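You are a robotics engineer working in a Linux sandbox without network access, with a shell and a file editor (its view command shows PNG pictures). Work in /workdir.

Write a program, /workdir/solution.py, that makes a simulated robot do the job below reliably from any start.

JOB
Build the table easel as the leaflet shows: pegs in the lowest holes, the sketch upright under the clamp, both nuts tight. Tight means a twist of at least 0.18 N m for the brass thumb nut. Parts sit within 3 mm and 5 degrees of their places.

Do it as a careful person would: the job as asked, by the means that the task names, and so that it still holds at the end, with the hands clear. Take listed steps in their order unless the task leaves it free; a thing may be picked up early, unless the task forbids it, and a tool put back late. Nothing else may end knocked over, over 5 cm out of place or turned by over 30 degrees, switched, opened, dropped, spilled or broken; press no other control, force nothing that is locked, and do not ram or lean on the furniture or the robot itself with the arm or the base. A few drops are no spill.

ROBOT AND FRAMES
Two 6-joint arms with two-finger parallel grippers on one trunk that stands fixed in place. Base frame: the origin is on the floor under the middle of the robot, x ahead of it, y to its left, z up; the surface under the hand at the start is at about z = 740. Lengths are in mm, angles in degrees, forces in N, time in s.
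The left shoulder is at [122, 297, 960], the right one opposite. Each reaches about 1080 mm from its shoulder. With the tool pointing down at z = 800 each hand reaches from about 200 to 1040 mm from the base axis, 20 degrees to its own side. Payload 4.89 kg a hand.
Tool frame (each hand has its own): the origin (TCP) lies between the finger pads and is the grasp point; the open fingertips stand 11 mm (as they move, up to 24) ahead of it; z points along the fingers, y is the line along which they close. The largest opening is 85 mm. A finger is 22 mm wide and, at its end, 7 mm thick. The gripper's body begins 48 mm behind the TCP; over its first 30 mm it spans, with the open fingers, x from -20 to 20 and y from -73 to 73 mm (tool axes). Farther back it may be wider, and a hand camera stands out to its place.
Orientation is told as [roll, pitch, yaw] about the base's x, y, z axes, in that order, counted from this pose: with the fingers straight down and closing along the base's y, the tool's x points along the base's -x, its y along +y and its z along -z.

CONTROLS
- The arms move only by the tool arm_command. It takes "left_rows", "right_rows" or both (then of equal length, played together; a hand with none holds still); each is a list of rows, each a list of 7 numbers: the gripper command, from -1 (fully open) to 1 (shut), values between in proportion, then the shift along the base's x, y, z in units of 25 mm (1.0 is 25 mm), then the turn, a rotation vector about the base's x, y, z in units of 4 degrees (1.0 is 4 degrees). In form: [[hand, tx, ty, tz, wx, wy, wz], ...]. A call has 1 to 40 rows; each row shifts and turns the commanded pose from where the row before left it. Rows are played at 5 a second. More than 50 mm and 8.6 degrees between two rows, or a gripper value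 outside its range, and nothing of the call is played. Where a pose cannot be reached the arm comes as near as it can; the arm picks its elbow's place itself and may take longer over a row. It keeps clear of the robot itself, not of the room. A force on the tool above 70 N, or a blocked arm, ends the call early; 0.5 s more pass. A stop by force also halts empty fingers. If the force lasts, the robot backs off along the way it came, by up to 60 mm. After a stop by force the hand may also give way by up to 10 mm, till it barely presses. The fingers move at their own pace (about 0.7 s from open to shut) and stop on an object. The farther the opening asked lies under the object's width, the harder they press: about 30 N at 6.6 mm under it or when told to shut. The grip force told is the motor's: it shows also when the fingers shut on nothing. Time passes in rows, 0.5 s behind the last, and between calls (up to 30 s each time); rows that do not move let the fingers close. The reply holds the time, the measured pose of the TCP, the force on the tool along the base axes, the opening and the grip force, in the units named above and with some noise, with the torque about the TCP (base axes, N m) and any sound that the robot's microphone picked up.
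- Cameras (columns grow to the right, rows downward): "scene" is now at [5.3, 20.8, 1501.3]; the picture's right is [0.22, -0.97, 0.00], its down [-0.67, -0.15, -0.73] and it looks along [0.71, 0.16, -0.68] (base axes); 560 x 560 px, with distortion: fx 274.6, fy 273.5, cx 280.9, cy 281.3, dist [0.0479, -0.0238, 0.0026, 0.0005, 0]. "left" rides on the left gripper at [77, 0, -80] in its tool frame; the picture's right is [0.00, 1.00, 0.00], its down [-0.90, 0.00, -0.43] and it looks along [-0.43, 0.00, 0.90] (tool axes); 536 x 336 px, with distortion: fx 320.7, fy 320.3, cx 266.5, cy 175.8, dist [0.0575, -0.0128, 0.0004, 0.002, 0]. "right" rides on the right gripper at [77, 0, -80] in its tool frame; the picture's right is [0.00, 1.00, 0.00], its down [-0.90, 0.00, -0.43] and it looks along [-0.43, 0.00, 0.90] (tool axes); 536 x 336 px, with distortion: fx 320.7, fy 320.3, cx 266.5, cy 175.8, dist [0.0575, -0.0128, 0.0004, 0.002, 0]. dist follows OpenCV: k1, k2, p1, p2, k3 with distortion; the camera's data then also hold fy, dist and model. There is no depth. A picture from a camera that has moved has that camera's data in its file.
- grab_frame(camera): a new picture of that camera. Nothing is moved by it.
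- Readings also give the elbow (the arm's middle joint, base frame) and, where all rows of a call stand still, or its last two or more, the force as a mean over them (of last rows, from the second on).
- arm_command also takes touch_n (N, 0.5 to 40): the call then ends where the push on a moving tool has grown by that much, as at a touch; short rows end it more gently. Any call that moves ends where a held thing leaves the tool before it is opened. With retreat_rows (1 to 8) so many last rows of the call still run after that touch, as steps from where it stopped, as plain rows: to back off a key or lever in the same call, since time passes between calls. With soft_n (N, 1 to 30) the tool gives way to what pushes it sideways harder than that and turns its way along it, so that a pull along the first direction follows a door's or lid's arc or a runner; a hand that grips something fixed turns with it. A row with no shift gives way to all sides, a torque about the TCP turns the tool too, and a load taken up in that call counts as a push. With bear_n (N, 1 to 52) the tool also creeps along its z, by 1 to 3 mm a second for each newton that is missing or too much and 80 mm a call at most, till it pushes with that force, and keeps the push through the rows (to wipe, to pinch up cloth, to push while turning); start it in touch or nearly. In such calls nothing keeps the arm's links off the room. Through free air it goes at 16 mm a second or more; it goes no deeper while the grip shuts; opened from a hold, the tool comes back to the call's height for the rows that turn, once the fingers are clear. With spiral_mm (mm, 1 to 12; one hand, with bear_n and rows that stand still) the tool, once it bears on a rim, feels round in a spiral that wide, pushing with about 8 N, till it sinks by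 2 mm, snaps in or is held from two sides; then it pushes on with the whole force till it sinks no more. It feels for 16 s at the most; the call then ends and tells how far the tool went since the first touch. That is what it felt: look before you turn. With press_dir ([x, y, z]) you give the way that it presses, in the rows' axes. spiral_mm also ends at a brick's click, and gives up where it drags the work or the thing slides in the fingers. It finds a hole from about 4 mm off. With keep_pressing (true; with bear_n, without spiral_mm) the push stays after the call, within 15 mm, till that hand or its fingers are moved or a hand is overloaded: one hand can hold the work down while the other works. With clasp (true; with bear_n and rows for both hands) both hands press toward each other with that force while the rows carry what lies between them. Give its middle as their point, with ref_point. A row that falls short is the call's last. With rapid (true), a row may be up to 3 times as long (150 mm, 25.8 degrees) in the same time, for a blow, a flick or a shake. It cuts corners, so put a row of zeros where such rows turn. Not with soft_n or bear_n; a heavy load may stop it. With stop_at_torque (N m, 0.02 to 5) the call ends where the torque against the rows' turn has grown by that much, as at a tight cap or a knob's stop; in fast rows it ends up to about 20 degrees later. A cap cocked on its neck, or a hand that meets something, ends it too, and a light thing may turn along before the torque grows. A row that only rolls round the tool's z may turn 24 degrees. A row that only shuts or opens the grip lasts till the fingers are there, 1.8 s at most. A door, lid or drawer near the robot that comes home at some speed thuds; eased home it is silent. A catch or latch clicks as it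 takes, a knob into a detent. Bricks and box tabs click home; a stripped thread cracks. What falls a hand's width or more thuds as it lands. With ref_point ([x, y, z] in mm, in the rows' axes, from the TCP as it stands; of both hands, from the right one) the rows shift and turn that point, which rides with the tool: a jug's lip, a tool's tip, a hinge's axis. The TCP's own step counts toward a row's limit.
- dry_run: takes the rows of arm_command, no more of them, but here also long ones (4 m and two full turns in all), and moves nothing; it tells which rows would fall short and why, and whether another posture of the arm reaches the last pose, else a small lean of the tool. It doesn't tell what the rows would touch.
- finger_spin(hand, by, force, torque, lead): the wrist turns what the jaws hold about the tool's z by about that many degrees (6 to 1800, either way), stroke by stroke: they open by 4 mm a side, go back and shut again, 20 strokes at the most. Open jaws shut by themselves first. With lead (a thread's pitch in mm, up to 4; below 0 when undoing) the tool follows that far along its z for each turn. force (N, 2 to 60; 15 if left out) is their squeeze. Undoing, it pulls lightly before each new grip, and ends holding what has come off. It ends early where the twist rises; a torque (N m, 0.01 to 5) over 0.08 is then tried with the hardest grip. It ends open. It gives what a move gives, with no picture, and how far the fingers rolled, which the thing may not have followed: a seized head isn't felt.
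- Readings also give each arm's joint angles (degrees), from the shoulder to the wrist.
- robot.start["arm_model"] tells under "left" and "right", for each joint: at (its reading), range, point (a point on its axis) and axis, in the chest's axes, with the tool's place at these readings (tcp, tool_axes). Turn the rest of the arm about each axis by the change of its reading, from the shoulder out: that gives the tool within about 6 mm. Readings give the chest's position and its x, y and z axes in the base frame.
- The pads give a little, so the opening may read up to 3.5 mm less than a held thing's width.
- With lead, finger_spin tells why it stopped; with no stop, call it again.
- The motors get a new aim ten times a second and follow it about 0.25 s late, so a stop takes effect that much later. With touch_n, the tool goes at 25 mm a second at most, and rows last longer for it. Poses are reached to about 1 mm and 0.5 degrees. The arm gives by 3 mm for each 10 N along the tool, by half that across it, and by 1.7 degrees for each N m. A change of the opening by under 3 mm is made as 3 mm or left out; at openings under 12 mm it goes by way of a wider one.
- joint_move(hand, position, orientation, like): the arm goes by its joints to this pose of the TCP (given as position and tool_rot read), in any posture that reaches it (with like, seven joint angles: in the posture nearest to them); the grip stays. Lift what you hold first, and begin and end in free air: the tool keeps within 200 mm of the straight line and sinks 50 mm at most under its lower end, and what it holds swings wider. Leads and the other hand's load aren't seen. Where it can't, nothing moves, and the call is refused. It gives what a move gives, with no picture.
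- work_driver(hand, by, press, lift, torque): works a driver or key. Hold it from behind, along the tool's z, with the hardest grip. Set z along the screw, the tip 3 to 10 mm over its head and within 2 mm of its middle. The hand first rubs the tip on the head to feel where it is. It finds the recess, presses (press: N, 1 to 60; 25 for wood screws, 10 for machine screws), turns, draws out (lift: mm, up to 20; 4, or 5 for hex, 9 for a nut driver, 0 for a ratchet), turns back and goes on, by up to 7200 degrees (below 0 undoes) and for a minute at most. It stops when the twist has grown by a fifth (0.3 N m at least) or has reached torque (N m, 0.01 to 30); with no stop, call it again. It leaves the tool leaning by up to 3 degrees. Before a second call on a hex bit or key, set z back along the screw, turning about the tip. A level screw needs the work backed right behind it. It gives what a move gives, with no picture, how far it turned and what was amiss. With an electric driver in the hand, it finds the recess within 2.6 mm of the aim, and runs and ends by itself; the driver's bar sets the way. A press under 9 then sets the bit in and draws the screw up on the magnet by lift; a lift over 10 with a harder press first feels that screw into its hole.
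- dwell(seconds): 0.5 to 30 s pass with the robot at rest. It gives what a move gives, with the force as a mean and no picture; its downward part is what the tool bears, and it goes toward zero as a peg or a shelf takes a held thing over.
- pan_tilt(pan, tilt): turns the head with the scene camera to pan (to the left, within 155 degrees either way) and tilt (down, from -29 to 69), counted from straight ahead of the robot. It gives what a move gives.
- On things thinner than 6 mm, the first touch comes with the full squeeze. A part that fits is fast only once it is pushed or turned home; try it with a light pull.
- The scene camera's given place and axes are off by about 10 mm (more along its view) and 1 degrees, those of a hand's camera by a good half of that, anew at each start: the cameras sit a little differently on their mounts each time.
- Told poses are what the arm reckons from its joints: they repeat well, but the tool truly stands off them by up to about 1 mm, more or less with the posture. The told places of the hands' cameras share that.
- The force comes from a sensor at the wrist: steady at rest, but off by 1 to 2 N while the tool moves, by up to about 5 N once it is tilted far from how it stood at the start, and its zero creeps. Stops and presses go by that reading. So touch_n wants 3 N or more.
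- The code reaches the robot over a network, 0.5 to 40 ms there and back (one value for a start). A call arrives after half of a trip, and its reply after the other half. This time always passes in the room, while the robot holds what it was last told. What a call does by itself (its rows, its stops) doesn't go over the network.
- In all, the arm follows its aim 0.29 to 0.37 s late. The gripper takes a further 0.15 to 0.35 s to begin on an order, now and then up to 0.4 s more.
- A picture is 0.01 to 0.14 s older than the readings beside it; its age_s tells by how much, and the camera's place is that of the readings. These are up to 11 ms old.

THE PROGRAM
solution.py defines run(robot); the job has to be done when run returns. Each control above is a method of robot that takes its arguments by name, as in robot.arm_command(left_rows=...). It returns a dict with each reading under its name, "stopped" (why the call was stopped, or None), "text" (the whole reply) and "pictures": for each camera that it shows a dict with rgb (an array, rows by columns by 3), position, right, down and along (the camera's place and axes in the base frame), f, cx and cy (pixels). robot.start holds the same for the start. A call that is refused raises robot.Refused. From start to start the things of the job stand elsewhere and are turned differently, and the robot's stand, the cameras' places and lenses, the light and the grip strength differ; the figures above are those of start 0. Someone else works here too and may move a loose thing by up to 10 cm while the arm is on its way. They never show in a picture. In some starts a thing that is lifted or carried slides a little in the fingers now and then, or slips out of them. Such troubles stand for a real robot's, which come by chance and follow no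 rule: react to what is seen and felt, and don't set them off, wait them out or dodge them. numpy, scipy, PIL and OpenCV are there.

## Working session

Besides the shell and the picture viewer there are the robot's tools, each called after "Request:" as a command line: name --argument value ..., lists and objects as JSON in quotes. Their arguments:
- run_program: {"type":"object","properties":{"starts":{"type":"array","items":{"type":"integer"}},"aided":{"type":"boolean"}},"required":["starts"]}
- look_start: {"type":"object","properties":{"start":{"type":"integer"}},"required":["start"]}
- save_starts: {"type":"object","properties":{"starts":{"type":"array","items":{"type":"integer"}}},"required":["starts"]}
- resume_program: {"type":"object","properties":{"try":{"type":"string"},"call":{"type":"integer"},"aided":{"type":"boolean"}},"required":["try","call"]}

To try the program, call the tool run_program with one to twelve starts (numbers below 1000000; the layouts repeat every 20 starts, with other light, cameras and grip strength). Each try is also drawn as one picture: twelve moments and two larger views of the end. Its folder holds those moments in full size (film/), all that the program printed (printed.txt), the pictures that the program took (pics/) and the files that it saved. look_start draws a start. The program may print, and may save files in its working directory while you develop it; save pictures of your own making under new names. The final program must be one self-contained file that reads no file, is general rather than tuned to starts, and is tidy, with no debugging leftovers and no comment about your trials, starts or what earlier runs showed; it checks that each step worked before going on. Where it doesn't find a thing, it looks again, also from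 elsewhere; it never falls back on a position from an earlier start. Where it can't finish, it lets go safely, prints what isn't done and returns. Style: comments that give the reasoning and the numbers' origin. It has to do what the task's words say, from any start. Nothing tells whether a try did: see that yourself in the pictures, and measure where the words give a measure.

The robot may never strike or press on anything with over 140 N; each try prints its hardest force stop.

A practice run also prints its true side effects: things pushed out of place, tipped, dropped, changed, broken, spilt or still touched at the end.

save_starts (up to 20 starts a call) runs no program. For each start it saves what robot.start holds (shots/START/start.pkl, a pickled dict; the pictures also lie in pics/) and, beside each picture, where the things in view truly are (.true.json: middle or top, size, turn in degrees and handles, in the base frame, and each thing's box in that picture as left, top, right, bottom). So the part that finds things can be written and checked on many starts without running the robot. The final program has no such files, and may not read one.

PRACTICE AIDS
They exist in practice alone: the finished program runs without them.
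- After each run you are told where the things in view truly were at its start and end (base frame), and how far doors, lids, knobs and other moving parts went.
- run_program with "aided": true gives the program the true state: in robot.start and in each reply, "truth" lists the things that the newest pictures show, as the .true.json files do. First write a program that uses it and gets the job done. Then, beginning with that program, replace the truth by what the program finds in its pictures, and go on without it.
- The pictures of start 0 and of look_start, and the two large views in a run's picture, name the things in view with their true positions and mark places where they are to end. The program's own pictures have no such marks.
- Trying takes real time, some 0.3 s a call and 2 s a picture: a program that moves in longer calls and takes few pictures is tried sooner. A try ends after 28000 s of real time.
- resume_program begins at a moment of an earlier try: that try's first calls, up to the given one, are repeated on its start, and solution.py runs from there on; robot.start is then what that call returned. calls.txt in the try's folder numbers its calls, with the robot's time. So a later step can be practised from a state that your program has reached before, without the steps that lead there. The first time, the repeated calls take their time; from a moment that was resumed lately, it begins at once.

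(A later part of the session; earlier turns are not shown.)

Request:
run_program --starts '[169,170,171,172,173,174,175,176,177,178,179,180]' --aided true

```text
start 169: the program ran to its end; ended at 1136 s after 500 calls; force stops 0; side effects: none; picture: runs/073_start169/film.png
truly, at the start (base frame, mm): easel base middle [631.0, 122.0, 770.0], turned -179.0 degrees; canvas ledge middle [907.0, 143.0, 749.0], turned 162.0 degrees; sketched canvas middle [904.0, -28.0, 811.0], turned -100.0 degrees; canvas clamp middle [737.0, 431.0, 749.0], turned -78.0 degrees; top rail middle [846.0, 450.0, 746.0], turned -82.0 degrees; steel water cup middle [543.0, -47.0, 765.0], turned 104.0 degrees; easel upright middle [532.0, 382.0, 748.0], turned 5.0 degrees; ledge peg middle [534.0, 13.0, 764.0], turned 11.0 degrees; brass washer middle [633.0, -59.0, 769.0], turned -89.0 degrees; easel upright middle [656.0, 430.0, 748.0], turned 2.0 degrees; ledge peg middle [790.0, -22.0, 764.0], turned 148.0 degrees; brass washer middle [634.0, -114.0, 769.0], turned -89.0 degrees; brass thumb nut middle [631.0, -189.0, 767.0], turned -89.0 degrees; brass thumb nut middle [687.0, -188.0, 767.0], turned -89.0 degrees; small parts block middle [658.0, -128.0, 754.0], turned -89.0 degrees; canvas holder middle [904.0, -28.0, 755.0], turned -100.0 degrees
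truly, at the end (base frame, mm): easel base middle [615.0, 122.0, 770.0], turned -71.0 degrees; canvas ledge middle [643.0, 132.0, 845.0], turned -71.0 degrees; sketched canvas middle [648.0, 132.0, 912.0], turned -70.0 degrees; canvas clamp middle [667.0, 140.0, 976.0], turned -71.0 degrees; top rail middle [681.0, 145.0, 998.0], turned -71.0 degrees; steel water cup middle [595.0, 28.0, 774.0], turned 154.0 degrees; easel upright middle [679.0, 81.0, 888.0], turned -71.0 degrees; ledge peg middle [613.0, 184.0, 831.0], turned 111.0 degrees; brass washer middle [662.0, 201.0, 1005.0], turned -179.0 degrees; easel upright middle [639.0, 194.0, 888.0], turned -71.0 degrees; ledge peg middle [653.0, 72.0, 831.0], turned -65.0 degrees; brass thumb nut middle [663.0, 202.0, 1014.0], turned -78.0 degrees; brass thumb nut middle [702.0, 90.0, 1014.0], turned -75.0 degrees
The easel is built.

start 170: the program ran to its end; ended at 1065 s after 495 calls; force stops 0; side effects: none; picture: runs/073_start170/film.png
truly, at the start (base frame, mm): easel base middle [947.0, 27.0, 770.0], turned -166.0 degrees; canvas ledge middle [679.0, 411.0, 749.0], turned -89.0 degrees; sketched canvas middle [806.0, -231.0, 811.0], turned -88.0 degrees; canvas clamp middle [777.0, 324.0, 749.0], turned -83.0 degrees; top rail middle [845.0, 370.0, 746.0], turned -90.0 degrees; steel water cup middle [663.0, -22.0, 765.0], turned -105.0 degrees; easel upright middle [577.0, 401.0, 748.0], turned 2.0 degrees; ledge peg middle [558.0, -217.0, 764.0], turned 132.0 degrees; brass washer middle [664.0, -142.0, 769.0], turned -100.0 degrees; easel upright middle [625.0, 399.0, 748.0], turned 0.0 degrees; ledge peg middle [599.0, 98.0, 764.0], turned 5.0 degrees; brass washer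 middle [654.0, -196.0, 769.0], turned -100.0 degrees; brass thumb nut middle [637.0, -269.0, 767.0], turned -100.0 degrees; brass thumb nut middle [692.0, -279.0, 767.0], turned -100.0 degrees; small parts block middle [675.0, -215.0, 754.0], turned -100.0 degrees; canvas holder middle [806.0, -231.0, 755.0], turned -88.0 degrees
truly, at the end (base frame, mm): easel base middle [595.0, 80.0, 770.0], turned -90.0 degrees; canvas ledge middle [625.0, 80.0, 846.0], turned -90.0 degrees; sketched canvas middle [631.0, 80.0, 912.0], turned -90.0 degrees; canvas clamp middle [651.0, 80.0, 976.0], turned -90.0 degrees; top rail middle [665.0, 80.0, 998.0], turned 89.0 degrees; steel water cup middle [545.0, -1.0, 774.0], turned -104.0 degrees; easel upright middle [642.0, 21.0, 888.0], turned -90.0 degrees; ledge peg middle [614.0, 21.0, 831.0], turned -81.0 degrees; easel upright middle [643.0, 140.0, 888.0], turned -90.0 degrees; ledge peg middle [615.0, 140.0, 831.0], turned -89.0 degrees; brass thumb nut middle [668.0, 140.0, 1014.0], turned -99.0 degrees; brass thumb nut middle [667.0, 21.0, 1014.0], turned 148.0 degrees
The easel is built.

start 171: the program ran to its end; ended at 1137 s after 483 calls; force stops 0; side effects: none; picture: runs/073_start171/film.png
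truly, at the start (base frame, mm): easel base middle [955.0, 42.0, 770.0], turned 179.0 degrees; canvas ledge middle [691.0, 379.0, 749.0], turned -96.0 degrees; sketched canvas middle [794.0, -204.0, 811.0], turned -75.0 degrees; canvas clamp middle [778.0, 351.0, 749.0], turned -84.0 degrees; top rail middle [849.0, 283.0, 746.0], turned -88.0 degrees; steel water cup middle [662.0, 98.0, 765.0], turned 145.0 degrees; easel upright middle [552.0, 381.0, 748.0], turned 14.0 degrees; ledge peg middle [736.0, 35.0, 764.0], turned -122.0 degrees; brass washer middle [632.0, -100.0, 769.0], turned -89.0 degrees; easel upright middle [627.0, 316.0, 748.0], turned 0.0 degrees; ledge peg middle [647.0, -314.0, 764.0], turned -147.0 degrees; brass washer middle [633.0, -155.0, 769.0], turned -89.0 degrees; brass thumb nut middle [631.0, -230.0, 767.0], turned -89.0 degrees; brass thumb nut middle [687.0, -229.0, 767.0], turned -89.0 degrees; small parts block middle [658.0, -170.0, 754.0], turned -89.0 degrees; canvas holder middle [794.0, -204.0, 755.0], turned -75.0 degrees
truly, at the end (base frame, mm): easel base middle [606.0, 100.0, 770.0], turned -80.0 degrees; canvas ledge middle [636.0, 105.0, 845.0], turned -80.0 degrees; sketched canvas middle [641.0, 106.0, 912.0], turned -80.0 degrees; canvas clamp middle [661.0, 109.0, 976.0], turned -80.0 degrees; top rail middle [675.0, 111.0, 998.0], turned 100.0 degrees; steel water cup middle [571.0, 10.0, 774.0], turned -176.0 degrees; easel upright middle [663.0, 49.0, 888.0], turned -80.0 degrees; ledge peg middle [615.0, 162.0, 831.0], turned -99.0 degrees; easel upright middle [642.0, 167.0, 888.0], turned -80.0 degrees; ledge peg middle [635.0, 45.0, 831.0], turned 85.0 degrees; brass thumb nut middle [667.0, 171.0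, 1014.0], turned -80.0 degrees; brass thumb nut middle [687.0, 53.0, 1014.0], turned -93.0 degrees
The easel is built.

start 172: the program ran to its end; ended at 1369 s after 633 calls; force stops 0; side effects: none; picture: runs/073_start172/film.png
truly, at the start (base frame, mm): easel base middle [748.0, 18.0, 770.0], turned 7.0 degrees; canvas ledge middle [592.0, 332.0, 749.0], turned -90.0 degrees; sketched canvas middle [746.0, -218.0, 811.0], turned -104.0 degrees; canvas clamp middle [673.0, 224.0, 749.0], turned -90.0 degrees; top rail middle [743.0, 278.0, 746.0], turned -96.0 degrees; steel water cup middle [557.0, 82.0, 765.0], turned -164.0 degrees; easel upright middle [450.0, 277.0, 748.0], turned -16.0 degrees; ledge peg middle [500.0, -10.0, 764.0], turned 25.0 degrees; brass washer middle [559.0, -226.0, 769.0], turned -98.0 degrees; easel upright middle [526.0, 324.0, 748.0], turned 0.0 degrees; ledge peg middle [431.0, -156.0, 764.0], turned 61.0 degrees; brass washer middle [551.0, -281.0, 769.0], turned -98.0 degrees; brass thumb nut middle [537.0, -354.0, 767.0], turned -98.0 degrees; brass thumb nut middle [593.0, -362.0, 767.0], turned -98.0 degrees; small parts block middle [573.0, -299.0, 754.0], turned -98.0 degrees; canvas holder middle [746.0, -218.0, 755.0], turned -104.0 degrees
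truly, at the end (base frame, mm): easel base middle [604.0, 0.0, 770.0], turned -90.0 degrees; canvas ledge middle [633.0, 0.0, 845.0], turned -90.0 degrees; sketched canvas middle [638.0, -1.0, 912.0], turned -90.0 degrees; canvas clamp middle [658.0, 0.0, 976.0], turned -89.0 degrees; top rail middle [672.0, 0.0, 999.0], turned 91.0 degrees; steel water cup middle [555.0, -83.0, 774.0], turned 154.0 degrees; easel upright middle [651.0, -60.0, 888.0], turned -90.0 degrees; easel upright middle [650.0, 60.0, 888.0], turned -91.0 degrees; ledge peg middle [624.0, -59.0, 831.0], turned 95.0 degrees; brass thumb nut middle [673.0, 60.0, 1014.0], turned -106.0 degrees; brass thumb nut middle [674.0, -59.0, 1014.0], turned -100.0 degrees
While setting the base: the cup is not where it was.
While fitting the upright: the upright has slipped out of the fingers.
While fitting the rail: the rail has slipped out of the fingers.
The easel is built.

start 173: the program ran to its end; ended at 1130 s after 497 calls; force stops 0; side effects: none; picture: runs/073_start173/film.png
truly, at the start (base frame, mm): easel base middle [719.0, 50.0, 770.0], turned -93.0 degrees; canvas ledge middle [753.0, 339.0, 749.0], turned -86.0 degrees; sketched canvas middle [884.0, -173.0, 811.0], turned -107.0 degrees; canvas clamp middle [826.0, 320.0, 749.0], turned -90.0 degrees; top rail middle [906.0, 344.0, 746.0], turned -77.0 degrees; steel water cup middle [584.0, -39.0, 765.0], turned -134.0 degrees; easel upright middle [599.0, 361.0, 748.0], turned 8.0 degrees; ledge peg middle [916.0, -47.0, 764.0], turned -69.0 degrees; brass washer middle [670.0, -146.0, 769.0], turned -96.0 degrees; easel upright middle [678.0, 324.0, 748.0], turned 3.0 degrees; ledge peg middle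 [693.0, -359.0, 764.0], turned 126.0 degrees; brass washer middle [664.0, -200.0, 769.0], turned -96.0 degrees; brass thumb nut middle [651.0, -274.0, 767.0], turned -96.0 degrees; brass thumb nut middle [707.0, -280.0, 767.0], turned -96.0 degrees; small parts block middle [686.0, -218.0, 754.0], turned -96.0 degrees
truly, at the end (base frame, mm): easel base middle [615.0, 29.0, 770.0], turned -90.0 degrees; canvas ledge middle [644.0, 29.0, 845.0], turned -90.0 degrees; sketched canvas middle [649.0, 28.0, 912.0], turned -90.0 degrees; canvas clamp middle [670.0, 29.0, 976.0], turned -90.0 degrees; top rail middle [684.0, 29.0, 998.0], turned -90.0 degrees; steel water cup middle [565.0, -53.0, 774.0], turned -160.0 degrees; easel upright middle [661.0, -31.0, 888.0], turned -90.0 degrees; ledge peg middle [634.0, 89.0, 831.0], turned 138.0 degrees; easel upright middle [661.0, 89.0, 888.0], turned -90.0 degrees; ledge peg middle [634.0, -31.0, 831.0], turned -83.0 degrees; brass thumb nut middle [686.0, 89.0, 1014.0], turned -102.0 degrees; brass thumb nut middle [686.0, -31.0, 1014.0], turned 103.0 degrees
The easel is built.

start 174: the program ran to its end; ended at 1193 s after 545 calls; force stops 0; side effects: none; picture: runs/073_start174/film.png
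truly, at the start (base frame, mm): easel base middle [650.0, 87.0, 770.0], turned -92.0 degrees; canvas ledge middle [590.0, 346.0, 749.0], turned -88.0 degrees; sketched canvas middle [666.0, -290.0, 811.0], turned -109.0 degrees; canvas clamp middle [675.0, 341.0, 749.0], turned -100.0 degrees; top rail middle [761.0, 340.0, 746.0], turned -96.0 degrees; steel water cup middle [472.0, 29.0, 765.0], turned -60.0 degrees; easel upright middle [452.0, 242.0, 748.0], turned 11.0 degrees; ledge peg middle [813.0, -24.0, 764.0], turned -92.0 degrees; brass washer middle [500.0, -222.0, 769.0], turned -93.0 degrees; easel upright middle [526.0, 317.0, 748.0], turned -3.0 degrees; ledge peg middle [866.0, -50.0, 764.0], turned 180.0 degrees; brass washer middle [497.0, -277.0, 769.0], turned -93.0 degrees; brass thumb nut middle [489.0, -351.0, 767.0], turned -93.0 degrees; brass thumb nut middle [545.0, -354.0, 767.0], turned -93.0 degrees; small parts block middle [520.0, -293.0, 754.0], turned -93.0 degrees; canvas holder middle [666.0, -290.0, 755.0], turned -109.0 degrees
truly, at the end (base frame, mm): easel base middle [605.0, -49.0, 770.0], turned -91.0 degrees; canvas ledge middle [634.0, -50.0, 845.0], turned -91.0 degrees; sketched canvas middle [639.0, -50.0, 912.0], turned -91.0 degrees; canvas clamp middle [660.0, -50.0, 976.0], turned -91.0 degrees; top rail middle [674.0, -50.0, 998.0], turned 89.0 degrees; steel water cup middle [554.0, -131.0, 774.0], turned -153.0 degrees; easel upright middle [651.0, -110.0, 888.0], turned -91.0 degrees; brass washer middle [675.0, 10.0, 1005.0], turned 7.0 degrees; easel upright middle [652.0, 10.0, 888.0], turned -91.0 degrees; ledge peg middle [623.0, -109.0, 831.0], turned -90.0 degrees; brass washer middle [674.0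, -110.0, 1005.0], turned 21.0 degrees; brass thumb nut middle [676.0, 10.0, 1014.0], turned 85.0 degrees; brass thumb nut middle [675.0, -110.0, 1014.0], turned -98.0 degrees; small parts block middle [520.0, -293.0, 754.0], turned -93.0 degrees
While fitting the clamp: the clamp is not where it was.
The easel is built.

start 175: the program ran to its end; ended at 1076 s after 469 calls; force stops 0; side effects: none; picture: runs/073_start175/film.png
truly, at the start (base frame, mm): easel base middle [676.0, 118.0, 770.0], turned -71.0 degrees; canvas ledge middle [693.0, 437.0, 749.0], turned -87.0 degrees; sketched canvas middle [792.0, -144.0, 811.0], turned -85.0 degrees; canvas clamp middle [815.0, 360.0, 749.0], turned 85.0 degrees; top rail middle [940.0, 123.0, 746.0], turned -45.0 degrees; steel water cup middle [518.0, -251.0, 765.0], turned 14.0 degrees; easel upright middle [522.0, 402.0, 748.0], turned 1.0 degrees; ledge peg middle [989.0, -20.0, 764.0], turned -85.0 degrees; brass washer middle [641.0, -70.0, 769.0], turned -94.0 degrees; easel upright middle [613.0, 445.0, 748.0], turned 10.0 degrees; ledge peg middle [603.0, -283.0, 764.0], turned 20.0 degrees; brass washer middle [637.0, -124.0, 769.0], turned -94.0 degrees; brass thumb nut middle [628.0, -199.0, 767.0], turned -94.0 degrees; brass thumb nut middle [684.0, -203.0, 767.0], turned -94.0 degrees; small parts block middle [660.0, -141.0, 754.0], turned -94.0 degrees; canvas holder middle [792.0, -144.0, 755.0], turned -85.0 degrees
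truly, at the end (base frame, mm): easel base middle [596.0, 130.0, 770.0], turned -80.0 degrees; canvas ledge middle [625.0, 134.0, 845.0], turned -80.0 degrees; sketched canvas middle [630.0, 134.0, 912.0], turned -80.0 degrees; canvas clamp middle [650.0, 139.0, 976.0], turned -80.0 degrees; top rail middle [664.0, 141.0, 998.0], turned 100.0 degrees; steel water cup middle [560.0, 41.0, 774.0], turned -12.0 degrees; ledge peg middle [625.0, 74.0, 831.0], turned 101.0 degrees; easel upright middle [652.0, 79.0, 888.0], turned -81.0 degrees; ledge peg middle [605.0, 192.0, 831.0], turned -78.0 degrees; brass thumb nut middle [656.0, 200.0, 1014.0], turned -95.0 degrees; brass thumb nut middle [676.0, 83.0, 1014.0], turned -61.0 degrees
The easel is built.

start 176: the program ran to its end; ended at 768 s after 423 calls; force stops 0; side effects: none; picture: runs/073_start176/film.png
truly, at the start (base frame, mm): easel base middle [609.0, 91.0, 770.0], turned -171.0 degrees; canvas ledge middle [645.0, 326.0, 749.0], turned -94.0 degrees; sketched canvas middle [872.0, -110.0, 811.0], turned -106.0 degrees; canvas clamp middle [735.0, 363.0, 749.0], turned -86.0 degrees; top rail middle [795.0, 320.0, 746.0], turned -90.0 degrees; steel water cup middle [671.0, -60.0, 765.0], turned -176.0 degrees; easel upright middle [515.0, 378.0, 748.0], turned -3.0 degrees; ledge peg middle [477.0, -33.0, 764.0], turned -153.0 degrees; brass washer middle [571.0, -164.0, 769.0], turned -86.0 degrees; easel upright middle [568.0, 365.0, 748.0], turned -3.0 degrees; ledge peg middle [611.0, -65.0, 764.0], turned -133.0 degrees; brass washer middle [575.0, -219.0, 769.0], turned -86.0 degrees; brass thumb nut middle [576.0, -294.0, 767.0], turned -86.0 degrees; brass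 thumb nut middle [631.0, -290.0, 767.0], turned -86.0 degrees; small parts block middle [599.0, -232.0, 754.0], turned -86.0 degrees; canvas holder middle [872.0, -110.0, 755.0], turned -106.0 degrees
truly, at the end (base frame, mm): easel base middle [566.0, 79.0, 770.0], turned -70.0 degrees; canvas ledge middle [594.0, 89.0, 846.0], turned -70.0 degrees; sketched canvas middle [599.0, 91.0, 912.0], turned -70.0 degrees; canvas clamp middle [635.0, 161.0, 758.0], turned -71.0 degrees; top rail middle [795.0, 320.0, 746.0], turned -90.0 degrees; steel water cup middle [671.0, -60.0, 765.0], turned -176.0 degrees; easel upright middle [630.0, 39.0, 888.0], turned -70.0 degrees; ledge peg middle [563.0, 142.0, 831.0], turned 115.0 degrees; brass washer middle [571.0, -164.0, 769.0], turned -86.0 degrees; easel upright middle [589.0, 152.0, 888.0], turned -70.0 degrees; ledge peg middle [605.0, 29.0, 831.0], turned 80.0 degrees; brass washer middle [575.0, -219.0, 769.0], turned -86.0 degrees; brass thumb nut middle [576.0, -294.0, 767.0], turned -86.0 degrees; brass thumb nut middle [631.0, -290.0, 767.0], turned -86.0 degrees
While fitting the clamp: the clamp has slipped out of the fingers.
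While fitting the clamp: no hand can bring a clamp to its place.
While fitting the clamp: no hand can bring a clamp to its place.
While fitting the clamp: no hand can bring a clamp to its place.
While fitting the clamp: no hand can bring a clamp to its place.
While fitting the clamp: no hand can bring a clamp to its place.
Not done: fitting the clamp; checking the canvas; fitting the rail; fitting the washer; fitting the washer; fitting the nut; fitting the nut; fitting the cup; checking the canvas.

start 177: the program ran to its end; ended at 1127 s after 503 calls; force stops 0; side effects: none; picture: runs/073_start177/film.png
truly, at the start (base frame, mm): easel base middle [638.0, -43.0, 770.0], turned -13.0 degrees; canvas ledge middle [856.0, -106.0, 749.0], turned -73.0 degrees; sketched canvas middle [797.0, -374.0, 811.0], turned -72.0 degrees; canvas clamp middle [720.0, 214.0, 749.0], turned -72.0 degrees; top rail middle [846.0, 101.0, 746.0], turned -82.0 degrees; steel water cup middle [549.0, -270.0, 765.0], turned -154.0 degrees; easel upright middle [531.0, 250.0, 748.0], turned 9.0 degrees; ledge peg middle [538.0, -425.0, 764.0], turned 73.0 degrees; brass washer middle [626.0, -280.0, 769.0], turned -90.0 degrees; easel upright middle [601.0, 223.0, 748.0], turned 4.0 degrees; ledge peg middle [591.0, -178.0, 764.0], turned -110.0 degrees; brass washer middle [626.0, -335.0, 769.0], turned -90.0 degrees; brass thumb nut middle [622.0, -410.0, 767.0], turned -90.0 degrees; brass thumb nut middle [678.0, -410.0, 767.0], turned -90.0 degrees; small parts block middle [650.0, -350.0, 754.0], turned -90.0 degrees; canvas holder middle [797.0, -374.0, 755.0], turned -72.0 degrees
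truly, at the end (base frame, mm): easel base middle [597.0, -18.0, 770.0], turned -91.0 degrees; canvas ledge middle [627.0, -19.0, 846.0], turned -91.0 degrees; sketched canvas middle [632.0, -18.0, 912.0], turned -91.0 degrees; canvas clamp middle [653.0, -20.0, 976.0], turned -91.0 degrees; top rail middle [667.0, -21.0, 998.0], turned -92.0 degrees; steel water cup middle [545.0, -100.0, 774.0], turned 174.0 degrees; easel upright middle [642.0, -79.0, 888.0], turned -91.0 degrees; ledge peg middle [615.0, -79.0, 831.0], turned -128.0 degrees; easel upright middle [645.0, 40.0, 888.0], turned -91.0 degrees; brass thumb nut middle [670.0, 39.0, 1014.0], turned 73.0 degrees; brass thumb nut middle [667.0, -80.0, 1014.0], turned -107.0 degrees
While fitting the ledge: the ledge is not where it was.
The easel is built.

start 178: the program ran to its end; ended at 1117 s after 484 calls; force stops 0; side effects: none; picture: runs/073_start178/film.png
truly, at the start (base frame, mm): easel base middle [787.0, 67.0, 770.0], turned 5.0 degrees; canvas ledge middle [696.0, 429.0, 749.0], turned -97.0 degrees; sketched canvas middle [826.0, -137.0, 811.0], turned -80.0 degrees; canvas clamp middle [782.0, 408.0, 749.0], turned -88.0 degrees; top rail middle [850.0, 396.0, 746.0], turned -89.0 degrees; steel water cup middle [540.0, -180.0, 765.0], turned -5.0 degrees; easel upright middle [528.0, 339.0, 748.0], turned 1.0 degrees; ledge peg middle [571.0, 32.0, 764.0], turned 144.0 degrees; brass washer middle [672.0, -128.0, 769.0], turned -101.0 degrees; easel upright middle [593.0, 429.0, 748.0], turned 0.0 degrees; ledge peg middle [662.0, 272.0, 764.0], turned 9.0 degrees; brass washer middle [661.0, -182.0, 769.0], turned -101.0 degrees; brass thumb nut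 middle [643.0, -255.0, 767.0], turned -101.0 degrees; brass thumb nut middle [698.0, -265.0, 767.0], turned -101.0 degrees; small parts block middle [682.0, -201.0, 754.0], turned -101.0 degrees; canvas holder middle [826.0, -137.0, 755.0], turned -80.0 degrees
truly, at the end (base frame, mm): easel base middle [597.0, 80.0, 770.0], turned -80.0 degrees; canvas ledge middle [626.0, 85.0, 845.0], turned -80.0 degrees; sketched canvas middle [632.0, 84.0, 912.0], turned -80.0 degrees; canvas clamp middle [652.0, 90.0, 976.0], turned -80.0 degrees; top rail middle [666.0, 92.0, 998.0], turned 100.0 degrees; steel water cup middle [562.0, -10.0, 774.0], turned -23.0 degrees; easel upright middle [633.0, 147.0, 888.0], turned -80.0 degrees; ledge peg middle [626.0, 25.0, 831.0], turned -67.0 degrees; easel upright middle [653.0, 30.0, 888.0], turned -80.0 degrees; ledge peg middle [605.0, 142.0, 831.0], turned -126.0 degrees; brass thumb nut middle [657.0, 151.0, 1014.0], turned -94.0 degrees; brass thumb nut middle [678.0, 34.0, 1014.0], turned -58.0 degrees
The easel is built.

start 179: the program ran to its end; ended at 976 s after 450 calls; force stops 0; side effects: none; picture: runs/073_start179/film.png
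truly, at the start (base frame, mm): easel base middle [619.0, 76.0, 770.0], turned -84.0 degrees; canvas ledge middle [652.0, 422.0, 749.0], turned -89.0 degrees; sketched canvas middle [764.0, -170.0, 811.0], turned -86.0 degrees; canvas clamp middle [730.0, 357.0, 749.0], turned -86.0 degrees; top rail middle [791.0, 379.0, 746.0], turned -89.0 degrees; steel water cup middle [474.0, -3.0, 765.0], turned -31.0 degrees; easel upright middle [508.0, 367.0, 748.0], turned 3.0 degrees; ledge peg middle [800.0, 62.0, 764.0], turned -117.0 degrees; brass washer middle [546.0, -107.0, 769.0], turned -85.0 degrees; easel upright middle [575.0, 370.0, 748.0], turned -4.0 degrees; ledge peg middle [917.0, -123.0, 764.0], turned 40.0 degrees; brass washer middle [550.0, -161.0, 769.0], turned -85.0 degrees; brass thumb nut middle [552.0, -236.0, 767.0], turned -85.0 degrees; brass thumb nut middle [608.0, -232.0, 767.0], turned -85.0 degrees; small parts block middle [575.0, -174.0, 754.0], turned -85.0 degrees; canvas holder middle [764.0, -170.0, 755.0], turned -86.0 degrees
truly, at the end (base frame, mm): easel base middle [620.0, 77.0, 770.0], turned -84.0 degrees; canvas ledge middle [649.0, 80.0, 845.0], turned -84.0 degrees; sketched canvas middle [655.0, 80.0, 912.0], turned -84.0 degrees; canvas clamp middle [675.0, 83.0, 976.0], turned -84.0 degrees; top rail middle [689.0, 84.0, 998.0], turned 96.0 degrees; steel water cup middle [579.0, -10.0, 774.0], turned -55.0 degrees; easel upright middle [673.0, 22.0, 888.0], turned -84.0 degrees; ledge peg middle [632.0, 138.0, 831.0], turned -147.0 degrees; brass washer middle [684.0, 143.0, 1005.0], turned 26.0 degrees; easel upright middle [660.0, 141.0, 888.0], turned -84.0 degrees; ledge peg middle [645.0, 19.0, 831.0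], turned -95.0 degrees; brass thumb nut middle [697.0, 25.0, 1014.0], turned -93.0 degrees; brass thumb nut middle [684.0, 144.0, 1014.0], turned -96.0 degrees
The easel is built.

start 180: the program ran to its end; ended at 1163 s after 522 calls; force stops 0; side effects: none; picture: runs/073_start180/film.png
truly, at the start (base frame, mm): easel base middle [752.0, 100.0, 770.0], turned 88.0 degrees; canvas ledge middle [644.0, 440.0, 749.0], turned -88.0 degrees; sketched canvas middle [778.0, -161.0, 811.0], turned -98.0 degrees; canvas clamp middle [729.0, 328.0, 749.0], turned -80.0 degrees; top rail middle [807.0, 420.0, 746.0], turned -88.0 degrees; steel water cup middle [534.0, 151.0, 765.0], turned -10.0 degrees; easel upright middle [515.0, 489.0, 748.0], turned 4.0 degrees; ledge peg middle [927.0, -76.0, 764.0], turned 23.0 degrees; brass washer middle [533.0, -111.0, 769.0], turned -97.0 degrees; easel upright middle [579.0, 470.0, 748.0], turned -2.0 degrees; ledge peg middle [609.0, -35.0, 764.0], turned -93.0 degrees; brass washer middle [527.0, -166.0, 769.0], turned -97.0 degrees; brass thumb nut middle [514.0, -240.0, 767.0], turned -97.0 degrees; brass thumb nut middle [569.0, -246.0, 767.0], turned -97.0 degrees; small parts block middle [549.0, -183.0, 754.0], turned -97.0 degrees; canvas holder middle [778.0, -161.0, 755.0], turned -98.0 degrees
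truly, at the end (base frame, mm): easel base middle [656.0, 110.0, 770.0], turned -100.0 degrees; canvas ledge middle [685.0, 105.0, 846.0], turned -100.0 degrees; sketched canvas middle [690.0, 104.0, 912.0], turned -100.0 degrees; canvas clamp middle [709.0, 101.0, 976.0], turned -100.0 degrees; top rail middle [723.0, 98.0, 999.0], turned -100.0 degrees; steel water cup middle [593.0, 38.0, 774.0], turned -50.0 degrees; easel upright middle [691.0, 43.0, 888.0], turned 79.0 degrees; ledge peg middle [664.0, 48.0, 831.0], turned 128.0 degrees; easel upright middle [712.0, 161.0, 888.0], turned -102.0 degrees; ledge peg middle [686.0, 166.0, 831.0], turned -119.0 degrees; brass thumb nut middle [735.0, 157.0, 1014.0], turned 35.0 degrees; brass thumb nut middle [714.0, 39.0, 1014.0], turned 11.0 degrees
While fitting the upright: the upright has slipped out of the fingers.
The easel is built.
```

```bash
cd /workdir; cp dev/final_054.py solution.py; for d in runs/073_start*; do echo "== $d"; awk '/== checkpoint/{cp=$4} (cp==10||cp==17)&&/result canvas|result clamp|TRUE|nudged|NO NUDGE/{print cp,$0}' $d/log.txt | cut -c1-150; done
```

```text
== runs/073_start169
10  498.3   result canvas [ 1.01  0.24  0.17  0.11  0.21 -0.16] 0.89 5 [0.89, 0.89, 0.89]
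10  498.3   result clamp [ 0.57 -0.15  0.24  0.41 -0.31 -0.23] 0.80 5 [0.8, 0.8, 0.8]
10  498.3   TRUE [('ledge', [643.0, 131.0, 845.0], 11), ('canvas', [649.0, 132.0, 912.0], 11), ('clamp', [667.0, 139.0, 976.0], 11)]
17 1130.7   result canvas [ 0.62 -0.26 -0.11  0.39  0.01 -0.24] 0.87 5 [0.87, 0.87, 0.86]
17 1130.7   result clamp [-0.72  0.95 -0.43  0.16 -0.28 -0.33] 0.78 5 [0.78, 0.78, 0.78]
17 1130.7   TRUE [('ledge', [643.0, 132.0, 845.0], 11), ('canvas', [648.0, 132.0, 912.0], 11), ('clamp', [667.0, 140.0, 976.0], 11)]
== runs/073_start170
10  504.3   result canvas [-0.19  0.33 -0.77 -0.26 -0.06 -0.11] 0.78 5 [0.78, 0.78, 0.78]
10  504.3   result clamp [-0.46  0.38 -0.14  0.3  -0.03 -0.44] 0.88 5 [0.88, 0.88, 0.88]
10  504.3   TRUE [('ledge', [625.0, 80.0, 846.0], 11), ('canvas', [630.0, 80.0, 912.0], 11), ('clamp', [650.0, 80.0, 976.0], 11)]
17 1059.7   result canvas [-0.37  0.03 -0.02 -0.33  0.32 -0.17] 0.81 5 [0.8, 0.81, 0.81]
17 1059.7   result clamp [-0.17  1.4  -0.65  0.43  0.04 -0.01] 0.83 5 [0.83, 0.74, 0.82]
17 1059.7   TRUE [('ledge', [625.0, 80.0, 846.0], 10), ('canvas', [631.0, 80.0, 912.0], 11), ('clamp', [651.0, 80.0, 976.0], 11)]
== runs/073_start171
10  532.8   result canvas [-0.45  0.53 -0.07 -0.41  0.33 -0.26] 0.81 5 [0.81, 0.81, 0.81]
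10  532.8   result clamp [-0.75  0.37 -0.28 -0.04 -0.24 -0.01] 0.86 5 [0.86, 0.86, 0.86]
10  532.8   TRUE [('ledge', [635.0, 106.0, 845.0], 11), ('canvas', [640.0, 106.0, 912.0], 11), ('clamp', [659.0, 110.0, 976.0], 11)]
17 1131.2   result canvas [-0.07  0.2  -0.18 -0.13  0.05 -0.19] 0.84 5 [0.83, 0.83, 0.84]
17 1131.2   result clamp [-0.18  1.64 -0.71  0.19 -0.06 -0.06] 0.84 5 [0.84, 0.83, 0.84]
17 1131.2   TRUE [('ledge', [636.0, 105.0, 845.0], 11), ('canvas', [641.0, 106.0, 912.0], 11), ('clamp', [661.0, 109.0, 976.0], 11)]
== runs/073_start172
10  684.8   result canvas [ 0.76 -0.4   0.02  0.43 -0.02 -0.09] 0.91 5 [0.91, 0.91, 0.91]
10  684.8   result clamp [-0.59 -0.61 -0.09  0.64  0.02  0.09] 0.88 5 [0.88, 0.87, 0.88]
10  684.8   TRUE [('ledge', [634.0, 0.0, 845.0], 11), ('canvas', [639.0, -1.0, 912.0], 11), ('clamp', [659.0, 1.0, 976.0], 11)]
17 1363.2   result canvas [ 0.72 -0.62 -0.61  0.61 -0.3  -0.1 ] 0.85 5 [0.85, 0.84, 0.85]
17 1363.2   result clamp [-0.17  0.6   0.11  2.42 -0.01  0.11] 0.85 5 [0.84, 0.85, 0.84]
17 1363.2   TRUE [('ledge', [633.0, 0.0, 845.0], 10), ('canvas', [638.0, -1.0, 912.0], 10), ('clamp', [658.0, 0.0, 976.0], 10)]
== runs/073_start173
10  513.8   result canvas [ 0.51  0.34 -0.01 -0.    0.16 -0.08] 0.79 5 [0.79, 0.79, 0.79]
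10  513.8   result clamp [-0.24 -0.18 -0.14  0.36 -0.18 -0.44] 0.89 5 [0.88, 0.89, 0.88]
10  513.8   TRUE [('ledge', [644.0, 29.0, 845.0], 11), ('canvas', [649.0, 28.0, 912.0], 11), ('clamp', [669.0, 29.0, 976.0], 11)]
17 1124.5   result canvas [ 1.05 -0.25 -0.75  0.23  0.15 -0.14] 0.83 5 [0.83, 0.82, 0.83]
17 1124.5   result clamp [-0.46  0.9  -0.46  0.74 -0.12 -0.04] 0.87 5 [0.87, 0.87, 0.87]
17 1124.5   TRUE [('ledge', [644.0, 29.0, 845.0], 10), ('canvas', [649.0, 28.0, 912.0], 11), ('clamp', [670.0, 29.0, 976.0], 11)]
== runs/073_start174
10  594.1   result canvas [ 0.14  0.41 -0.66 -0.36  0.08 -0.11] 0.83 5 [0.83, 0.83, 0.82]
10  594.1   result clamp [-1.37  0.69 -0.46  0.03 -0.03 -0.23] 0.90 5 [0.9, 0.9, 0.9]
10  594.1   TRUE [('ledge', [633.0, -50.0, 845.0], 11), ('canvas', [639.0, -50.0, 912.0], 11), ('clamp', [658.0, -48.0, 976.0], 11)]
17 1187.3   result canvas [ 0.53  0.18 -0.86  0.2  -0.41 -0.2 ] 0.80 5 [0.79, 0.8, 0.8]
17 1187.3   result clamp [-0.46  1.92 -0.16  1.81 -0.16 -0.35] 0.83 5 [0.83, 0.83, 0.83]
17 1187.3   TRUE [('ledge', [634.0, -50.0, 845.0], 11), ('canvas', [639.0, -50.0, 912.0], 11), ('clamp', [660.0, -50.0, 976.0], 11)]
== runs/073_start175
10  492.3   result canvas [ 0.79  0.21 -1.01 -0.03 -0.08 -0.04] 0.90 5 [0.9, 0.89, 0.89]
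10  492.3   result clamp [-0.09  0.3  -0.21  0.22 -0.15 -0.68] 0.91 5 [0.91, 0.91, 0.91]
10  492.3   TRUE [('ledge', [625.0, 135.0, 845.0], 11), ('canvas', [630.0, 134.0, 912.0], 11), ('clamp', [649.0, 138.0, 976.0], 11)]
17 1070.1   result canvas [ 2.13  0.17 -1.08  0.04  0.37  0.18] 0.86 5 [0.86, 0.86, 0.85]
17 1070.1   result clamp [-0.33  1.28 -0.52  0.31  0.   -0.18] 0.89 5 [0.89, 0.89, 0.89]
17 1070.1   TRUE [('ledge', [625.0, 134.0, 845.0], 11), ('canvas', [630.0, 134.0, 912.0], 11), ('clamp', [650.0, 139.0, 976.0], 11)]
== runs/073_start176
== runs/073_start177
10  565.0   result canvas [-1.22  0.54 -0.23 -0.17 -0.11 -0.08] 0.96 5 [0.96, 0.96, 0.96]
10  565.0   result clamp [ 0.05  0.5  -0.37 -0.27  0.02  0.04] 0.91 5 [0.9, 0.91, 0.91]
10  565.0   TRUE [('ledge', [625.0, -19.0, 845.0], 10), ('canvas', [630.0, -18.0, 912.0], 11), ('clamp', [649.0, -20.0, 976.0], 11)]
17 1121.6   result canvas [-0.57 -0.09 -0.7   0.15 -0.24 -0.22] 0.83 5 [0.83, 0.83, 0.83]
17 1121.6   result clamp [ 0.11  1.5  -0.56  0.14 -0.05 -0.27] 0.88 5 [0.88, 0.88, 0.88]
17 1121.6   TRUE [('ledge', [627.0, -19.0, 846.0], 10), ('canvas', [632.0, -18.0, 912.0], 11), ('clamp', [653.0, -20.0, 976.0], 11)]
== runs/073_start178
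10  518.0   result canvas [ 1.62  0.52 -1.02 -0.28 -0.01  0.18] 0.95 5 [0.95, 0.95, 0.95]
10  518.0   result clamp [ 0.65  1.32 -0.67 -0.01 -0.01  0.1 ] 0.94 5 [0.94, 0.94, 0.94]
10  518.0   TRUE [('ledge', [626.0, 85.0, 845.0], 11), ('canvas', [631.0, 84.0, 912.0], 11), ('clamp', [651.0, 89.0, 976.0], 11)]
17 1111.2   result canvas [ 2.1   0.63 -0.81 -0.33  0.41  0.04] 0.92 5 [0.91, 0.92, 0.91]
17 1111.2   result clamp [-0.19  1.56 -0.41  1.04  0.04 -0.09] 0.85 5 [0.85, 0.85, 0.84]
17 1111.2   TRUE [('ledge', [626.0, 85.0, 845.0], 11), ('canvas', [632.0, 84.0, 912.0], 11), ('clamp', [652.0, 90.0, 976.0], 11)]
== runs/073_start179
10  418.8   result canvas [ 0.07  0.35 -0.74 -0.08 -0.14  0.12] 0.87 5 [0.87, 0.87, 0.86]
10  418.8   result clamp [ 0.55 -0.01 -0.36  0.1  -0.08 -0.1 ] 0.89 5 [0.89, 0.89, 0.89]
10  418.8   TRUE [('ledge', [649.0, 79.0, 845.0], 11), ('canvas', [654.0, 80.0, 912.0], 11), ('clamp', [674.0, 82.0, 976.0], 11)]
17  970.8   result canvas [ 0.23  0.33 -0.79 -0.43  0.42 -0.01] 0.88 5 [0.86, 0.86, 0.88]
17  970.8   result clamp [-0.36  1.13 -0.28  1.25 -0.05 -0.08] 0.85 5 [0.84, 0.84, 0.85]
17  970.8   TRUE [('ledge', [649.0, 80.0, 845.0], 11), ('canvas', [655.0, 80.0, 912.0], 11), ('clamp', [675.0, 83.0, 976.0], 11)]
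== runs/073_start180
10  556.3   result canvas [-0.13 -0.18 -0.29  0.29 -0.15 -0.17] 0.93 5 [0.93, 0.93, 0.92]
10  556.3   result clamp [ 0.06 -0.21 -0.2   0.41  0.05 -0.11] 0.80 5 [0.79, 0.8, 0.79]
10  556.3   TRUE [('ledge', [686.0, 105.0, 845.0], 11), ('canvas', [691.0, 104.0, 912.0], 11), ('clamp', [710.0, 100.0, 976.0], 11)]
17 1121.7   result canvas [ 0.17 -1.06  0.71  1.1  -0.04 -0.26] 0.86 5 [0.85, 0.84, 0.86]
17 1121.7   result clamp [-0.3   0.42 -0.72  1.01 -0.01  0.03] 0.67 5 [0.66, 0.65, 0.67]
17 1121.7   TRUE [('ledge', [685.0, 105.0, 846.0], 10), ('canvas', [689.0, 104.0, 912.0], 10), ('clamp', [709.0, 101.0, 976.0], 11)]
17 1139.8   nudged 33 [-0.   -0.34 -0.94] [-0.89  0.36  1.92] [ 1.09 -1.14  3.72] None
17 1157.2   result canvas [ 0.21 -0.11  0.03  0.66  0.03 -0.19] 0.97 3 [0.96, 0.97, 0.96]
17 1157.2   result clamp [-0.16 -0.29 -0.31  0.86 -0.05 -0.3 ] 0.85 3 [0.84, 0.65, 0.85]
17 1157.2   TRUE [('ledge', [685.0, 105.0, 846.0], 10), ('canvas', [690.0, 104.0, 912.0], 11), ('clamp', [709.0, 101.0, 976.0], 11)]
```

```bash
cd /workdir; sed -n '/take clamp/,$p' runs/073_start176/log.txt | cut -c1-200 | head -70; grep TRUTH runs/073_start176/log.txt | grep -o "('canvas clamp'[^)]*)"; ls runs/073_start176 | grep -E 'state|jpg' | tail -25
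```

```text
 402.1 take clamp left merit -2.2 cost 2.2 opening 72
 407.9   arrived 1.14 0.42
 411.3   arrived 0.68 0.39
 411.3 sight clamp [ 0.06  0.14  0.5  -0.    0.   -0.01] 0.98
 414.3   down [ 0.16  0.75 -0.84 -0.38 -0.    0.05] [-0.1  0.2  0.5] None 
 416.0   shut [ 0.16  0.65 -0.84 -0.38 -0.    0.05] 50.20 20.90 [0.01 0.09 0.62]
 421.7    # left ['heard: thud', 'stopped in row 14 (left hand): the held thing left the tool'] [ 0.3 -0.2 -0.7] 50.20
 421.7 TROUBLE the clamp has slipped out of the fingers 
 424.7   arrived 0.54 0.14
 442.3   arrived 0.51 0.33
 456.5   found easel 0.78 [566.47  79.61 739.82]
 456.5   found leaflet 0.55 [871.3  277.15 739.82] -101
 456.5   found block 0.90 [ 599.12 -232.83  739.82] 94
 456.5   seat nut 0.86 0.9540629
 456.5   seat nut 0.87 0.96153843
 456.5   seat washer 0.99 0.9414246
 456.5   seat washer 0.98 0.95462364
 456.5   seat peg 0.25 0.034013603
 456.5   seat peg 0.24 0.017006801
 456.5   found rail 0.88 [794.8  320.14 739.82] 90
 456.5   found cup 0.80 [670.47 -60.11 739.82] 0
 470.2   arrived 0.92 0.62
 485.5   hunt clamp 0.54 [636.5  161.53 748.52] 4
 485.5     close 0.83 [635.41 160.57 758.54] tilt 27.03
 485.5 == checkpoint 109
 485.5 TROUBLE no hand can bring a clamp to its place 
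 494.5   arrived 1.28 0.22
 511.1   arrived 1.02 0.44
 525.7   found easel 0.77 [566.71  79.35 739.82]
 525.7   found leaflet 0.50 [871.93 282.78 739.82] -101
 525.7   found block 0.90 [ 599.72 -233.03  739.82] -86
 525.7   seat nut 0.94 0.96153843
 525.7   seat nut 0.91 0.96153843
 525.7   seat washer 0.98 0.7915172
 525.7   seat washer 0.98 0.90706056
 525.7   seat peg 0.40 0.018552877
 525.7   seat peg 0.35 0.05102041
 525.7   found rail 0.86 [794.8  319.94 739.82] 90
 525.7   found cup 0.85 [670.81 -59.57 739.82] 0
 539.0   arrived 1.48 0.36
 554.4   hunt clamp 0.51 [637.59 159.17 748.52] 4
 554.4     close 0.83 [635.41 160.84 758.72] tilt 26.70
 554.4 == checkpoint 209
 554.4 TROUBLE no hand can bring a clamp to its place 
 563.3   arrived 1.63 0.22
 580.7   arrived 1.05 0.33
 595.0   found easel 0.80 [566.72  79.45 739.82]
 595.0   found leaflet 0.52 [870.88 279.23 739.82] -101
 595.0   found block 0.92 [ 599.56 -232.83  739.82] 94
 595.0   seat nut 0.89 0.96153843
 595.0   seat nut 0.87 0.96153843
 595.0   seat washer 0.99 0.9209159
 595.0   seat washer 0.99 0.9307529
 595.0   seat peg 0.39 0.07730365
 595.0   seat peg 0.40 0.08503401
 595.0   found rail 0.87 [794.76 320.19 739.82] 90
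 595.0   found cup 0.85 [670.54 -59.45 739.82] 0
 608.5   arrived 1.39 0.22
 623.8   hunt clamp 0.52 [637.12 160.35 748.52] 4
 623.8     close 0.83 [635.27 160.71 758.45] tilt 26.86
 623.8 == checkpoint 309
 623.8 TROUBLE no hand can bring a clamp to its place 
 632.7   arrived 1.24 0.22
 650.3   arrived 1.03 0.25
 664.6   found easel 0.79 [566.43  79.45 739.82]
 664.6   found leaflet 0.55 [872.35 281.11 739.82] -101
 664.6   found block 0.90 [ 599.18 -232.66  739.82] 94
 664.6   seat nut 0.87 0.9486432
 664.6   seat nut 0.86 0.96153843
 664.6   seat washer 0.99 0.94684446
('canvas clamp', [635.0, 161.0, 758.0], -71.0, 27)
s029_hunt_clamp.jpg
s030_trouble.jpg
s031_hunt_clamp.jpg
s032_trouble.jpg
s033_hunt_clamp.jpg
s034_trouble.jpg
s035_hunt_clamp.jpg
s036_trouble.jpg
s037_hunt_clamp.jpg
s038_trouble.jpg
state_00.pkl
state_01.pkl
state_02.pkl
state_03.pkl
state_04.pkl
state_05.pkl
state_06.pkl
state_07.pkl
state_08.pkl
state_09.pkl
state_109.pkl
state_209.pkl
state_309.pkl
state_409.pkl
state_509.pkl
```

```bash
cd /workdir/dev; cat mont.py; ls ../runs/073_start176/v*.pkl | tail -8; python3 -c "
from mont import mont
import pickle,glob
fs=sorted(glob.glob('/workdir/runs/073_start176/v*.pkl'))[-5:-1]
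mont([pickle.load(open(f,'rb'))['rgb'][:,:,::-1] for f in fs],'/workdir/m0.png',2,1.4)"
```

```text
import sys,cv2,numpy as np
def mont(files,out,cols=3,scale=1.0,flip=True,crop=None,gain=1.0):
    ims=[]
    for f in files:
        im=cv2.imread(f) if isinstance(f,str) else f
        if flip: im=im[::-1,::-1]
        if crop: im=im[crop[1]:crop[3],crop[0]:crop[2]]
        im=cv2.resize(np.ascontiguousarray(im),None,fx=scale,fy=scale,interpolation=cv2.INTER_CUBIC if scale>=1 else cv2.INTER_AREA)
        im=np.clip(im*gain,0,255).astype(np.uint8)
        if isinstance(f,str): cv2.putText(im,f.split('/')[-1][:-4],(4,14),0,.5,(0,255,255),1)
        ims.append(im)
    H=max(i.shape[0] for i in ims);W=max(i.shape[1] for i in ims)
    ims=[cv2.copyMakeBorder(i,0,H-i.shape[0],0,W-i.shape[1],0) for i in ims]
    while len(ims)%cols: ims.append(np.zeros_like(ims[0]))
    cv2.imwrite(out,np.vstack([np.hstack(ims[i:i+cols]) for i in range(0,len(ims),cols)]))
../runs/073_start176/v127.pkl
../runs/073_start176/v128.pkl
../runs/073_start176/v129.pkl
../runs/073_start176/v130.pkl
../runs/073_start176/v131.pkl
../runs/073_start176/v132.pkl
../runs/073_start176/v133.pkl
../runs/073_start176/v134.pkl
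```

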